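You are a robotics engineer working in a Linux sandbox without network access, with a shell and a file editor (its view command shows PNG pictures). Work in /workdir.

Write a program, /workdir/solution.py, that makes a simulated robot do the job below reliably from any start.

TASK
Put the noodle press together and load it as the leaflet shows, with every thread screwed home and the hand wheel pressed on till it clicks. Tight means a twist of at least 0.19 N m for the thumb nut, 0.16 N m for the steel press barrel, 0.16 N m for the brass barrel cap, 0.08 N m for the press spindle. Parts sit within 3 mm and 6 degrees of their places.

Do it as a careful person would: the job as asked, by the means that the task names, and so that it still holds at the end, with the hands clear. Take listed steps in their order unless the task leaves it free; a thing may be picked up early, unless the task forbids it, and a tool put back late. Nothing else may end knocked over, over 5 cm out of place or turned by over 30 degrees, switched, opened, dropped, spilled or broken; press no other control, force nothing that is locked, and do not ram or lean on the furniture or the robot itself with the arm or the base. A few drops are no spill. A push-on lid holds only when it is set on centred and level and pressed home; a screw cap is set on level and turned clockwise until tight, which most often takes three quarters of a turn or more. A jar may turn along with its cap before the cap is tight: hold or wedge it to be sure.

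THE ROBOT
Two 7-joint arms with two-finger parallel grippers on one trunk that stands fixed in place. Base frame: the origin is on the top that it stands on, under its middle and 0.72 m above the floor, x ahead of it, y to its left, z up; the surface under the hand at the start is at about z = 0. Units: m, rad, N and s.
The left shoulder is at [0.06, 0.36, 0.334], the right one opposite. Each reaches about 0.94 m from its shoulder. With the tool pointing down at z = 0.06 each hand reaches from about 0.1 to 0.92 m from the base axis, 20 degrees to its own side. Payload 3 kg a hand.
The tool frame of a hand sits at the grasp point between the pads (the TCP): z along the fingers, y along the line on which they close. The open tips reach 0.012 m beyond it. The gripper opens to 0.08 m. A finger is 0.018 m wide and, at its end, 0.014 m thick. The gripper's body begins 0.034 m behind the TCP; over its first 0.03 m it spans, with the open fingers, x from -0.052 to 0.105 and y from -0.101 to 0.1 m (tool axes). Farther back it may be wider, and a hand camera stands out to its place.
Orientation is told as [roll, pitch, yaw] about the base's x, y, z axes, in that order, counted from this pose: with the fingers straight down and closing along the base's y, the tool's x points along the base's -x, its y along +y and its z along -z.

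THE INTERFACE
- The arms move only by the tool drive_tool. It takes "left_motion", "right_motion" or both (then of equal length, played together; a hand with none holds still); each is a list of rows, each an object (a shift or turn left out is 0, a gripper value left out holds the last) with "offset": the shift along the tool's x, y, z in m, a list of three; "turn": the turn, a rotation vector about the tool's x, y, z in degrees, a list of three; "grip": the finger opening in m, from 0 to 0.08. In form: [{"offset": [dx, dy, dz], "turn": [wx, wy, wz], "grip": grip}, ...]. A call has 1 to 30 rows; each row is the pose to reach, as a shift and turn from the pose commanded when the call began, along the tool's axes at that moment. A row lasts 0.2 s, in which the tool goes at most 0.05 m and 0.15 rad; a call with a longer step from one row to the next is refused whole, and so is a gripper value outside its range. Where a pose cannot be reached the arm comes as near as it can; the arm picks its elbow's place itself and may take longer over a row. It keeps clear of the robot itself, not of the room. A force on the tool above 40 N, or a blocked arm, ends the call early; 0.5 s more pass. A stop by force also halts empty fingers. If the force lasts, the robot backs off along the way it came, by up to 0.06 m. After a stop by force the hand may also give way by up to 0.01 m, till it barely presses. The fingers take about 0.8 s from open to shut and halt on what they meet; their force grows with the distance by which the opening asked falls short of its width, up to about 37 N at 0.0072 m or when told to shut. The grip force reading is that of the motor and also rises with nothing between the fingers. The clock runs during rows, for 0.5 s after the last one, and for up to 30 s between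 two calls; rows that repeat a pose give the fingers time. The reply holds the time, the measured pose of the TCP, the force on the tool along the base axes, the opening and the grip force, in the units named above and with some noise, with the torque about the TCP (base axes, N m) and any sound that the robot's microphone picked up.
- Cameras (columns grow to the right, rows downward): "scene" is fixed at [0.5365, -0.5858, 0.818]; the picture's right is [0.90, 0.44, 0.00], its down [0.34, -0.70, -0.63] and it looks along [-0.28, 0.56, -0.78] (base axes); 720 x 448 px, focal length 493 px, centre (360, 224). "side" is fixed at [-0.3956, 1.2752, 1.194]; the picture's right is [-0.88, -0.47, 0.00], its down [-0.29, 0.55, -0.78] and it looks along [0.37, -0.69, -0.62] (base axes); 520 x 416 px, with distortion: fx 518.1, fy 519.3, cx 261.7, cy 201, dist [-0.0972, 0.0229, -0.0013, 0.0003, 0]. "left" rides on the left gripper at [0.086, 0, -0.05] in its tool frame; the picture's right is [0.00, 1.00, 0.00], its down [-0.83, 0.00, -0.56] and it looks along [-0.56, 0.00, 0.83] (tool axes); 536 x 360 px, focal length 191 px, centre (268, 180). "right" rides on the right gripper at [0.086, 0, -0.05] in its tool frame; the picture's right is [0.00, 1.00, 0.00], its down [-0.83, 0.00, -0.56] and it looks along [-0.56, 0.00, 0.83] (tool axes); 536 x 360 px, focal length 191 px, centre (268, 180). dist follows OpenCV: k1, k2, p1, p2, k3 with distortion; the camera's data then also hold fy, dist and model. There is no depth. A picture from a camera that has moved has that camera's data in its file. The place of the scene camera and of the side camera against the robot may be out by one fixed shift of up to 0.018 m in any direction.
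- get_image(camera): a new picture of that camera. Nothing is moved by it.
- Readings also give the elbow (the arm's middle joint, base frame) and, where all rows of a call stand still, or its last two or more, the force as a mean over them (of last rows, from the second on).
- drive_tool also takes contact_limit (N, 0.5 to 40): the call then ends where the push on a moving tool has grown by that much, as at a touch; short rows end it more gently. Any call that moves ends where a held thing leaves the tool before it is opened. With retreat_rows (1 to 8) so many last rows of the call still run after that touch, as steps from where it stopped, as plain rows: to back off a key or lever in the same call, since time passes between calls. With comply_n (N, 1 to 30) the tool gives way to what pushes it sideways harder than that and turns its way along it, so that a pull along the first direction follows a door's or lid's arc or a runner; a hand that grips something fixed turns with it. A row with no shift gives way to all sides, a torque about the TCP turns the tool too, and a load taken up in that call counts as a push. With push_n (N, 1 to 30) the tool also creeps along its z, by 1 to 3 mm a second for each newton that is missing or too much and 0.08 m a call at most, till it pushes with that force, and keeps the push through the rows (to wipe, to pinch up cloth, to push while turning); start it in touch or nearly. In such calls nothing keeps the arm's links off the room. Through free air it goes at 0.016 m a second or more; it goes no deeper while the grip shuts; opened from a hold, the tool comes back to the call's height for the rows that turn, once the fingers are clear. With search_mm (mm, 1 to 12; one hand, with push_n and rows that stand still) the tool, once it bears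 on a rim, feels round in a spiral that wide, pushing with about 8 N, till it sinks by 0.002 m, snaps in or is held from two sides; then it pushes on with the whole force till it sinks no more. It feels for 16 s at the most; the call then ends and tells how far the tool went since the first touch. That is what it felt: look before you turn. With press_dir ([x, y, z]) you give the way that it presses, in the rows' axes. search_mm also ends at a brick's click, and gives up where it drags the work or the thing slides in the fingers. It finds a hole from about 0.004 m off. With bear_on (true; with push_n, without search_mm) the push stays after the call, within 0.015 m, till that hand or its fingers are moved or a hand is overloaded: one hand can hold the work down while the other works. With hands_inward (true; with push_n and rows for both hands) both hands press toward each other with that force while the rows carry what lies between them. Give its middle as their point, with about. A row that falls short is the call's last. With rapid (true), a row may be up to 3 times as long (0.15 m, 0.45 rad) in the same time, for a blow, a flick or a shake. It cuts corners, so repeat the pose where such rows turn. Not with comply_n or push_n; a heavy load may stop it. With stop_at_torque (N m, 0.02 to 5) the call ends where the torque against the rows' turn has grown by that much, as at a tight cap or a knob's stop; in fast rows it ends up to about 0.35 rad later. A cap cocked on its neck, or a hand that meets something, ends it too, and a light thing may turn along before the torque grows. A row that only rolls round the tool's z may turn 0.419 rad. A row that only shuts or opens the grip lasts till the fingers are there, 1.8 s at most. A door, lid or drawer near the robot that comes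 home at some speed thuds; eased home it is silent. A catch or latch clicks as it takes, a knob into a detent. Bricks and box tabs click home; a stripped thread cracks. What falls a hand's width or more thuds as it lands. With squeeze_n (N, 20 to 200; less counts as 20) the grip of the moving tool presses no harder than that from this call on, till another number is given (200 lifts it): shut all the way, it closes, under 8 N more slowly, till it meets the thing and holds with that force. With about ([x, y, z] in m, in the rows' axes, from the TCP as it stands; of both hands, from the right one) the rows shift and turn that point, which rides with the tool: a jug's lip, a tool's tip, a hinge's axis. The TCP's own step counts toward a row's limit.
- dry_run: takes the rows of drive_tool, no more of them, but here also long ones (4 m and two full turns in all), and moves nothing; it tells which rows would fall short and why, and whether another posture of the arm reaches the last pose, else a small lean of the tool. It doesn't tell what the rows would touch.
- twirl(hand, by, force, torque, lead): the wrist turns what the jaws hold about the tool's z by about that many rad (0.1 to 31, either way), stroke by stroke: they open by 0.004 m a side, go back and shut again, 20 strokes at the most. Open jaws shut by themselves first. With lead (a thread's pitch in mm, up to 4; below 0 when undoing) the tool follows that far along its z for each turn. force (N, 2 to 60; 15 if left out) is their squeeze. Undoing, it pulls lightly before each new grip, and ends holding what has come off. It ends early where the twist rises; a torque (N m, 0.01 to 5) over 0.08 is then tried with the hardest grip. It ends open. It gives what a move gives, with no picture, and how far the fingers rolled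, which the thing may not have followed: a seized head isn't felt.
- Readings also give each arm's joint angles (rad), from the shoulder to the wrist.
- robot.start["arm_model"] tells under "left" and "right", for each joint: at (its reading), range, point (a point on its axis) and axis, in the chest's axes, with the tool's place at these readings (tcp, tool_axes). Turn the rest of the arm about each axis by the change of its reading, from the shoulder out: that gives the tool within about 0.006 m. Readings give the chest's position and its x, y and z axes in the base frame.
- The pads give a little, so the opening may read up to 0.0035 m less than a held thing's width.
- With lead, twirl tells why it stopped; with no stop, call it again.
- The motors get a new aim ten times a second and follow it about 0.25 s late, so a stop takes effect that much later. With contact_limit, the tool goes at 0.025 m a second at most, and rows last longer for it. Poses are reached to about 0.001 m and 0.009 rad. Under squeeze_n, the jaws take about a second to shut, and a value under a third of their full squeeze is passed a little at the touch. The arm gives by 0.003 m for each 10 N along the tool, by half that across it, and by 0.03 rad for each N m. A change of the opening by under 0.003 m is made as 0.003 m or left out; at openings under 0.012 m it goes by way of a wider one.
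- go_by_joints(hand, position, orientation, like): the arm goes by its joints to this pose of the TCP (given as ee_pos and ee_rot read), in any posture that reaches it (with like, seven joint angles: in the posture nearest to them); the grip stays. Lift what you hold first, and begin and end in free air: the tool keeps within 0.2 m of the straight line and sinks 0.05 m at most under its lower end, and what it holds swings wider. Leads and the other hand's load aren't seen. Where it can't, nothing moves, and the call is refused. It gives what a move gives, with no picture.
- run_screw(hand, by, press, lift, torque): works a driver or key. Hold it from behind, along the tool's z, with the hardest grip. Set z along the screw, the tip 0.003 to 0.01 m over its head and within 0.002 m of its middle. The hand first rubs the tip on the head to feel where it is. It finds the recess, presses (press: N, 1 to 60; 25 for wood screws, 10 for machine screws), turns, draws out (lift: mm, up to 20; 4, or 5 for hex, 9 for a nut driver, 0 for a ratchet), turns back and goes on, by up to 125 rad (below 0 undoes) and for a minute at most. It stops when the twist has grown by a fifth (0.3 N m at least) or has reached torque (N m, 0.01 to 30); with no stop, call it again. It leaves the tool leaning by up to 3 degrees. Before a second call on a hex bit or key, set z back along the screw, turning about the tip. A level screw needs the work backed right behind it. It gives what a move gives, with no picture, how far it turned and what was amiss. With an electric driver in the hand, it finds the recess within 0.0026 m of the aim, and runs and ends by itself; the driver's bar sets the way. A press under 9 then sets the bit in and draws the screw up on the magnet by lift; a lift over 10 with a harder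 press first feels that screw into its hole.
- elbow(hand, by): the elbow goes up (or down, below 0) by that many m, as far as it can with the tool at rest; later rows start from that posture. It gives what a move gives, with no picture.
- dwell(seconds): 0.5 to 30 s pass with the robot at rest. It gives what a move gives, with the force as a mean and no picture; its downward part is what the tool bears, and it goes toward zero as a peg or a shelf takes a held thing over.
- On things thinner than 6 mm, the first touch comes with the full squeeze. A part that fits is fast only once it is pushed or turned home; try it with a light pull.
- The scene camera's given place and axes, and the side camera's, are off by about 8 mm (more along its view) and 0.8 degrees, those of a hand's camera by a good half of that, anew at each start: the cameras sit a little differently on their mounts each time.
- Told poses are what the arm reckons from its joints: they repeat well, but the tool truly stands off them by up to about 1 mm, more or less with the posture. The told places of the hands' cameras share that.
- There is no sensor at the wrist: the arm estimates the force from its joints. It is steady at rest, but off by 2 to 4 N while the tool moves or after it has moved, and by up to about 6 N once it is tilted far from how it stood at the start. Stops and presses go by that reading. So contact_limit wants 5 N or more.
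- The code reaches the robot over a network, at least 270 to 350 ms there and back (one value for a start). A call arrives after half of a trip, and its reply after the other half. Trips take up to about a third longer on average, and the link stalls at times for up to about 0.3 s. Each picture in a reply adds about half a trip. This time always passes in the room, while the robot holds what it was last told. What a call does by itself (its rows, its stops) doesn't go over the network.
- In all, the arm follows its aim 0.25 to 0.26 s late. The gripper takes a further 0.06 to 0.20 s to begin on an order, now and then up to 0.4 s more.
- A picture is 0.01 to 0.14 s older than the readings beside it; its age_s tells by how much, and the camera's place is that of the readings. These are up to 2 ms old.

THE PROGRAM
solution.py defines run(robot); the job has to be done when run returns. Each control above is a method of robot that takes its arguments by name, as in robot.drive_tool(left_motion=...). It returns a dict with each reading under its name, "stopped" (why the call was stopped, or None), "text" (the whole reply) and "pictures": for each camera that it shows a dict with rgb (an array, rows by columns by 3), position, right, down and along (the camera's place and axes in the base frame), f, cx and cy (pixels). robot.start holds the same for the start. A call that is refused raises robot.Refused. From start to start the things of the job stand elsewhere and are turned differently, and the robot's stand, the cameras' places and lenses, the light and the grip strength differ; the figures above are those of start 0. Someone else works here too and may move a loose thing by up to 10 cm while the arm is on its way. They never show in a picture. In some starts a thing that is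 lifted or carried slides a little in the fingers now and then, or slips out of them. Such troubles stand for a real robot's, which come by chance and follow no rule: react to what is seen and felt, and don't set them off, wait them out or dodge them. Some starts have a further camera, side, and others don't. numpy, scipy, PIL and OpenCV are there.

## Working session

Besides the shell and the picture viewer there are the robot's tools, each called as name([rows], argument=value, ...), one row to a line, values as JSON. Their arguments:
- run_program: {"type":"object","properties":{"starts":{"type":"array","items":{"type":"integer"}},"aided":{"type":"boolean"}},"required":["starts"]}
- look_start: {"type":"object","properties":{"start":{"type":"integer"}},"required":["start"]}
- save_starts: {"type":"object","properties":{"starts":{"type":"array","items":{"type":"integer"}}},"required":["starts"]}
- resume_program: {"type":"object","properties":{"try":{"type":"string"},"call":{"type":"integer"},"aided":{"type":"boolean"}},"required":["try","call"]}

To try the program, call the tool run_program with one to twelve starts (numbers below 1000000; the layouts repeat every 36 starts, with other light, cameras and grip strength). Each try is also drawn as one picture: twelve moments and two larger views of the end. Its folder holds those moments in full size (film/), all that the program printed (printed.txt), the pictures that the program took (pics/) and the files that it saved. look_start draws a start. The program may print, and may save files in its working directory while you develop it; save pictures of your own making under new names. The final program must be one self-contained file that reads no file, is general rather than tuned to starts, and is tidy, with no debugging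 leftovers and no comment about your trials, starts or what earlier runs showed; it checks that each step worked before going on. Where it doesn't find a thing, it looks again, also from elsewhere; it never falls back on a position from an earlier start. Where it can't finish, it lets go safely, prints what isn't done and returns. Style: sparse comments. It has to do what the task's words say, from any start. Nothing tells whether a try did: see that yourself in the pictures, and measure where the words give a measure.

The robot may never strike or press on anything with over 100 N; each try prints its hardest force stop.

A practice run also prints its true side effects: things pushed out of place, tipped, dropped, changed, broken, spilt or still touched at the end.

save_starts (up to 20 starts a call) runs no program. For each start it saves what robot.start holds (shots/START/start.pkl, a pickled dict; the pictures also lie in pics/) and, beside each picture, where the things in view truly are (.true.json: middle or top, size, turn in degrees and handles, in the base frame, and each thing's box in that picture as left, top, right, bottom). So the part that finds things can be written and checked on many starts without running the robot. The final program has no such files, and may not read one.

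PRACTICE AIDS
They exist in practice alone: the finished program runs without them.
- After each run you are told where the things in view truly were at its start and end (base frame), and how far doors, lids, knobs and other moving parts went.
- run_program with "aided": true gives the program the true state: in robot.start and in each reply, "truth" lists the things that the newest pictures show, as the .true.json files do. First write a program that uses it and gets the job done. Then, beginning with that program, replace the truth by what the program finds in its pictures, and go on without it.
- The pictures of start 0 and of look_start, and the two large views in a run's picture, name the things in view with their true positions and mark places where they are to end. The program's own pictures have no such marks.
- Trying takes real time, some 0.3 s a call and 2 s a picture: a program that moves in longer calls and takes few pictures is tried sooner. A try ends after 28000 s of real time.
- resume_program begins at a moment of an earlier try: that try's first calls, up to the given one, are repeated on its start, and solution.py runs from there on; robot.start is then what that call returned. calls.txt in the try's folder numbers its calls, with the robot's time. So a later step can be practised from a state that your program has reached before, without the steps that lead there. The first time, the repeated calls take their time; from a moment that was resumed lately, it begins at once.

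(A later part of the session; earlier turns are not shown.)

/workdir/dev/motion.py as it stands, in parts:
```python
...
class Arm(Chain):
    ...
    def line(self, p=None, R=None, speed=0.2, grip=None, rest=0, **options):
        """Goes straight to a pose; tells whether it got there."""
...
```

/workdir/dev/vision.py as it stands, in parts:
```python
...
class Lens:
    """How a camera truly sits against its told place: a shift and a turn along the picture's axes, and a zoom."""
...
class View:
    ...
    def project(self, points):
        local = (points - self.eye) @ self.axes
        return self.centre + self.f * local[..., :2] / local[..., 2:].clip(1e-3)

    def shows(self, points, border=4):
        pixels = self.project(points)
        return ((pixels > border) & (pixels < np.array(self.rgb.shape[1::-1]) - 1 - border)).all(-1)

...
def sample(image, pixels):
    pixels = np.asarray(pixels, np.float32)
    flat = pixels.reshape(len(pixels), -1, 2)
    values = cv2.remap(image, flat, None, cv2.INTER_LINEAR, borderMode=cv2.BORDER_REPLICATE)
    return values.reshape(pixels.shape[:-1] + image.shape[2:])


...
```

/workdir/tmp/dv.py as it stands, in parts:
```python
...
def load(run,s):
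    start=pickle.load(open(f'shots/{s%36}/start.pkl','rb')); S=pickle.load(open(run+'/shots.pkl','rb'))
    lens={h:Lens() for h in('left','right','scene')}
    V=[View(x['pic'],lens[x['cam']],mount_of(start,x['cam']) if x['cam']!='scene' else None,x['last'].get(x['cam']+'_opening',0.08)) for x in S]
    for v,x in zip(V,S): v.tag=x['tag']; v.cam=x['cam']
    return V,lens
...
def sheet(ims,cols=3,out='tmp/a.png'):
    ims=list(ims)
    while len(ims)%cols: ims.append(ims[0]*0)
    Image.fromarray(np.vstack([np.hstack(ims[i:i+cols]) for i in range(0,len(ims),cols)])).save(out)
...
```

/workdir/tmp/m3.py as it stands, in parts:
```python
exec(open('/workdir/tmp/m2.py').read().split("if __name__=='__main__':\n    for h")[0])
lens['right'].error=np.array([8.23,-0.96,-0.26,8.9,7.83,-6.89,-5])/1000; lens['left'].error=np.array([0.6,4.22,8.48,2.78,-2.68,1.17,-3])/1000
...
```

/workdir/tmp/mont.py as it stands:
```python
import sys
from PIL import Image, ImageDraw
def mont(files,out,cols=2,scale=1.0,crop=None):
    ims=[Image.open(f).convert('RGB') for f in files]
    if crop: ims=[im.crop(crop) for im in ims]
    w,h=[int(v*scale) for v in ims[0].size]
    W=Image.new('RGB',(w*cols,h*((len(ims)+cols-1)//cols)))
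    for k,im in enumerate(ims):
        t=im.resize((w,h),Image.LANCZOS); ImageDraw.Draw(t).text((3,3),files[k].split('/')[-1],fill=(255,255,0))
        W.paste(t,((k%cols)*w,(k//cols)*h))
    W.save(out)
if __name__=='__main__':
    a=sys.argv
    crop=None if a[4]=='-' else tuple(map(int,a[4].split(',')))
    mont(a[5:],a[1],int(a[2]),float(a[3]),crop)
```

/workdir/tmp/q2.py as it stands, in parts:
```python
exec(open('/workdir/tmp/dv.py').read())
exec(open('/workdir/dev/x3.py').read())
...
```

View /workdir/tmp/a.png

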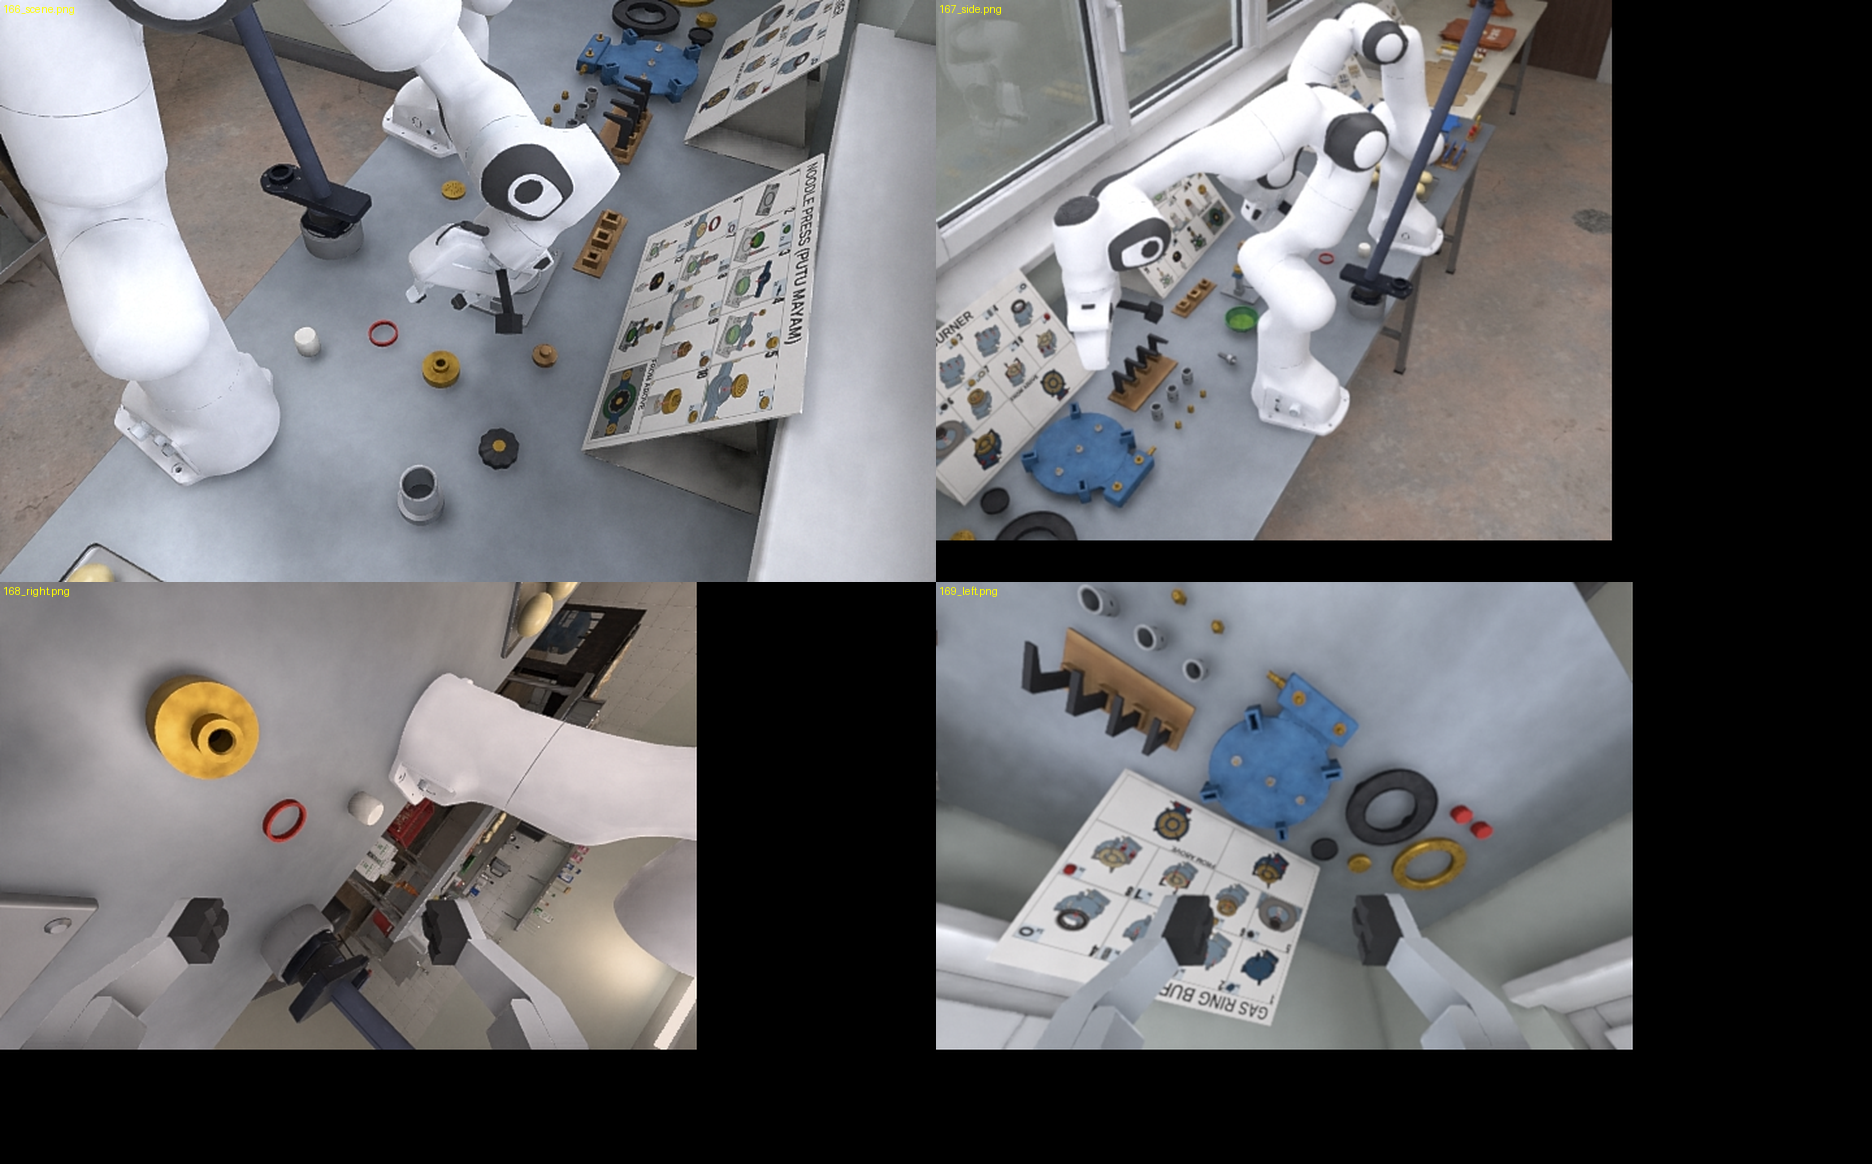

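```bash
cd /workdir
ls shots/5/pics shots/16/pics; python3 - <<'E'
import pickle,glob,numpy as np
from PIL import Image
np.set_printoptions(precision=2,suppress=True)
fs=[]
T=pickle.load(open('/workdir/tmp/T.pkl','rb'))
print({k:len(v) for k,v in T.items()})
lf={s:t for s,t in T['leaflet']}
for s in range(36):
    st=pickle.load(open(f'/workdir/shots/{s}/start.pkl','rb'))
    print(s,[ (t['centre'][:2],t['yaw']) for q,t in T['leaflet'] if q==s],np.array(st['left_ee_pos']),np.array(st['right_ee_pos']),'side' in st['pictures'], np.array(st['pictures']['scene']['position']))
E
```

```text
shots/16/pics:
000_left.json
000_left.png
000_left.true.json
000_right.json
000_right.png
000_right.true.json
000_scene.json
000_scene.png
000_scene.true.json
000_side.json
000_side.png
000_side.true.json

shots/5/pics:
000_left.json
000_left.png
000_left.true.json
000_right.json
000_right.png
000_right.true.json
000_scene.json
000_scene.png
000_scene.true.json
000_side.json
000_side.png
000_side.true.json
{'press leg': 72, 'green catch dish': 36, 'blue press bridge': 36, 'pierced brass die': 36, 'red seal ring': 36, 'rice dough plug': 36, 'wooden piston': 36, 'thumb nut': 71, 'steel press barrel': 36, 'brass barrel cap': 36, 'press spindle': 36, 'black hand wheel': 36, 'leaflet': 29, 'pan support': 38, 'leg rack': 6}
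0 [([0.61, 0.027], -87.0)] [0.5  0.48 0.31] [0.6  0.08 0.26] True [ 0.54 -0.59  0.82]
1 [([0.611, 0.03], -86.0)] [0.42 0.48 0.35] [ 0.64 -0.    0.3 ] True [0.28 0.84 0.66]
2 [([0.622, -0.177], -89.0)] [0.61 0.04 0.32] [ 0.5  -0.46  0.25] True [ 0.17 -0.93  0.73]
3 [] [0.49 0.45 0.29] [ 0.48 -0.02  0.34] True [ 0.34 -0.61  0.73]
4 [([0.616, -0.041], -89.0)] [0.47 0.48 0.3 ] [ 0.59 -0.09  0.27] True [-0.09 -0.01  0.86]
5 [] [ 0.56 -0.04  0.36] [ 0.07 -0.78  0.35] True [ 0.47 -1.16  0.76]
6 [([0.552, -0.051], -89.0)] [0.57 0.23 0.26] [ 0.58 -0.28  0.32] True [ 0.6  -0.65  0.66]
7 [] [0.49 0.45 0.3 ] [ 0.61 -0.09  0.32] True [-0.14 -0.27  0.88]
8 [([0.622, -0.04], -89.0)] [0.47 0.3  0.3 ] [ 0.55 -0.13  0.29] True [ 0.31 -0.77  0.68]
9 [] [0.53 0.45 0.31] [ 0.51 -0.06  0.34] True [ 0.35 -0.64  0.79]
10 [([0.62, 0.021], -89.0)] [0.58 0.35 0.28] [ 0.62 -0.15  0.3 ] True [ 0.28 -0.78  0.7 ]
11 [([0.614, 0.0], -90.0)] [0.57 0.38 0.3 ] [ 0.69 -0.04  0.3 ] True [0.25 0.75 0.62]
12 [] [0.55 0.18 0.28] [ 0.48 -0.37  0.32] True [ 0.17 -0.73  0.78]
13 [([0.599, -0.053], -89.0)] [0.43 0.32 0.33] [ 0.56 -0.07  0.34] True [ 0.29 -1.03  0.97]
14 [([0.623, -0.016], -89.0)] [0.6  0.3  0.28] [ 0.59 -0.15  0.34] True [-0.09  0.01  0.86]
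15 [([0.622, -0.138], -91.0)] [0.57 0.24 0.27] [ 0.54 -0.2   0.31] True [-0.1   0.34  0.8 ]
16 [] [ 0.48 -0.03  0.27] [ 0.46 -0.51  0.36] True [-0.02 -0.76  0.87]
17 [([0.62, 0.059], -91.0)] [0.53 0.37 0.3 ] [ 0.55 -0.08  0.3 ] True [ 0.31 -0.56  0.81]
18 [([0.624, -0.007], -89.0)] [0.51 0.47 0.35] [ 0.61 -0.11  0.3 ] True [0.71 0.48 0.89]
19 [([0.612, -0.131], -90.0)] [0.5  0.4  0.35] [ 0.55 -0.1   0.29] True [-0.09  0.01  0.86]
20 [([0.604, 0.112], -90.0)] [0.48 0.5  0.27] [0.62 0.02 0.25] True [ 0.43 -0.85  0.97]
21 [([0.627, 0.023], -90.0)] [0.57 0.41 0.33] [ 0.56 -0.09  0.31] True [ 0.26 -0.77  0.77]
22 [([0.614, 0.05], -90.0)] [0.53 0.44 0.32] [ 0.68 -0.04  0.26] True [-0.09  0.01  0.86]
23 [([0.624, -0.02], -90.0)] [0.5  0.49 0.35] [ 0.62 -0.05  0.28] True [ 0.64 -0.6   0.61]
24 [([0.557, 0.052], -91.0)] [0.49 0.46 0.32] [0.49 0.01 0.25] True [ 0.27 -0.85  1.04]
25 [([0.614, -0.15], -90.0)] [0.51 0.22 0.31] [ 0.5  -0.17  0.3 ] True [0.07 0.56 0.67]
26 [([0.626, -0.142], -91.0)] [0.54 0.22 0.29] [ 0.65 -0.24  0.26] True [ 0.48 -0.65  0.73]
27 [([0.56, 0.024], -92.0)] [0.49 0.41 0.33] [0.49 0.01 0.3 ] True [ 0.63 -0.9   0.91]
28 [([0.605, -0.003], -92.0)] [0.58 0.38 0.31] [ 0.54 -0.05  0.33] True [ 0.35 -0.74  0.81]
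29 [([0.615, -0.152], -93.0)] [0.52 0.21 0.27] [ 0.64 -0.25  0.26] True [ 0.47 -0.83  0.82]
30 [([0.608, -0.021], -89.0)] [0.51 0.44 0.27] [ 0.61 -0.05  0.29] True [ 0.26 -0.7   0.67]
31 [] [ 0.58 -0.07  0.27] [ 0.34 -0.47  0.33] True [ 0.3  -1.1   0.62]
32 [([0.609, -0.161], -93.0)] [0.55 0.25 0.32] [ 0.53 -0.2   0.27] True [ 0.19 -0.93  0.65]
33 [([0.621, -0.048], -90.0)] [0.58 0.35 0.26] [ 0.55 -0.14  0.26] True [ 0.48 -0.8   0.62]
34 [([0.614, -0.1], -90.0)] [0.68 0.15 0.28] [ 0.5  -0.23  0.31] True [ 0.19 -0.74  0.77]
35 [([0.614, 0.064], -86.0)] [0.44 0.46 0.36] [0.56 0.05 0.32] True [ 0.5  -0.6   0.69]
```

```bash
cd /workdir && python3 tmp/mont.py tmp/a.png 3 1.0 0,0,536,416 shots/5/pics/000_side.png shots/16/pics/000_side.png shots/31/pics/000_side.png shots/20/pics/000_side.png shots/2/pics/000_side.png shots/24/pics/000_side.png shots/5/pics/000_right.png shots/31/pics/000_right.png shots/20/pics/000_left.png; for s in 5 16 31 20 2 24; do python3 -c "
import json;d=json.load(open('/workdir/shots/$s/pics/000_side.json'));print($s,d['position'])"; done
```

```text
5 [-0.0613, 0.3174, 0.7569]
16 [-0.2541, -1.1509, 1.4585]
31 [-0.2461, -1.626, 1.0051]
20 [-0.0142, -0.0187, 0.9818]
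2 [-0.1077, 0.3121, 0.7258]
24 [0.0155, -0.0326, 1.0681]
```

View /workdir/tmp/a.png

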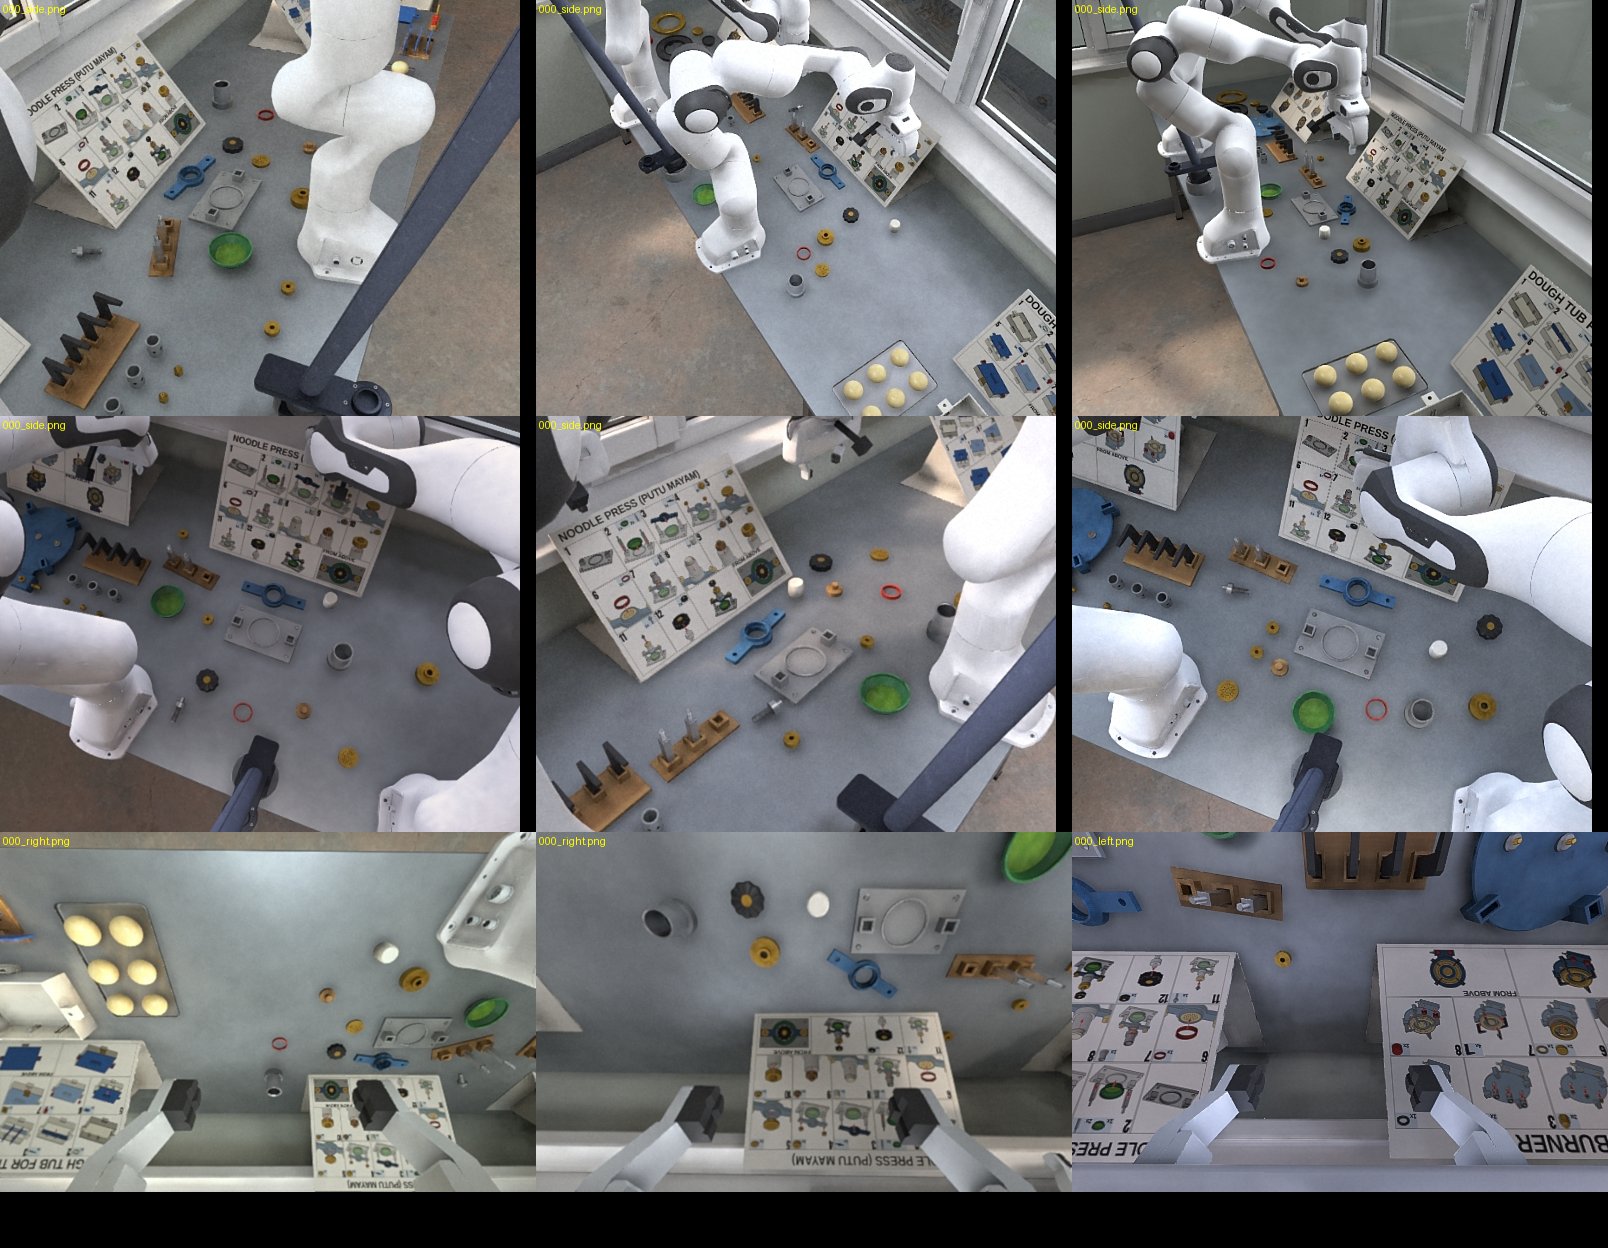

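```bash
cd /workdir && cat > tmp/q3.py <<'E'
exec(open('/workdir/tmp/dv.py').read())
def pic(f):
    d=json.load(open(f+'.json')); d['rgb']=np.array(Image.open(f+'.png').convert('RGB')); return d
def ortho(v,x0,x1,y0,y1,res=0.002,z=0):
    X,Y=np.meshgrid(np.arange(x1,x0,-res),np.arange(y1,y0,-res),indexing='ij'); P=np.dstack([X,Y,0*X+z])
    im=sample(v.rgb,v.project(P))*v.shows(P)[...,None]; im=im.astype(np.uint8).copy()
    for y in np.arange(np.ceil(y0*10)/10,y1,0.1):
        u=int((y1-y)/res); cv2.line(im,(u,0),(u,8),(255,255,0)); cv2.putText(im,'%.1f'%y,(u-10,20),0,0.35,(255,255,0))
    for x in np.arange(np.ceil(x0*10)/10,x1,0.1):
        u=int((x1-x)/res); cv2.line(im,(0,u),(8,u),(255,255,0)); cv2.putText(im,'%.1f'%x,(10,u+4),0,0.35,(255,255,0))
    return im
if __name__=='__main__':
    ims=[ortho(View(pic(f),Lens()),-0.2,0.9,-1.3,1.5) for f in('runs/010_start0/pics/169_left','runs/009_start0/pics/000_right' if 0 else 'shots/5/pics/000_right')]
    sheet(ims,1)
E
python3 tmp/q3.py
```

```text
(no output)
```

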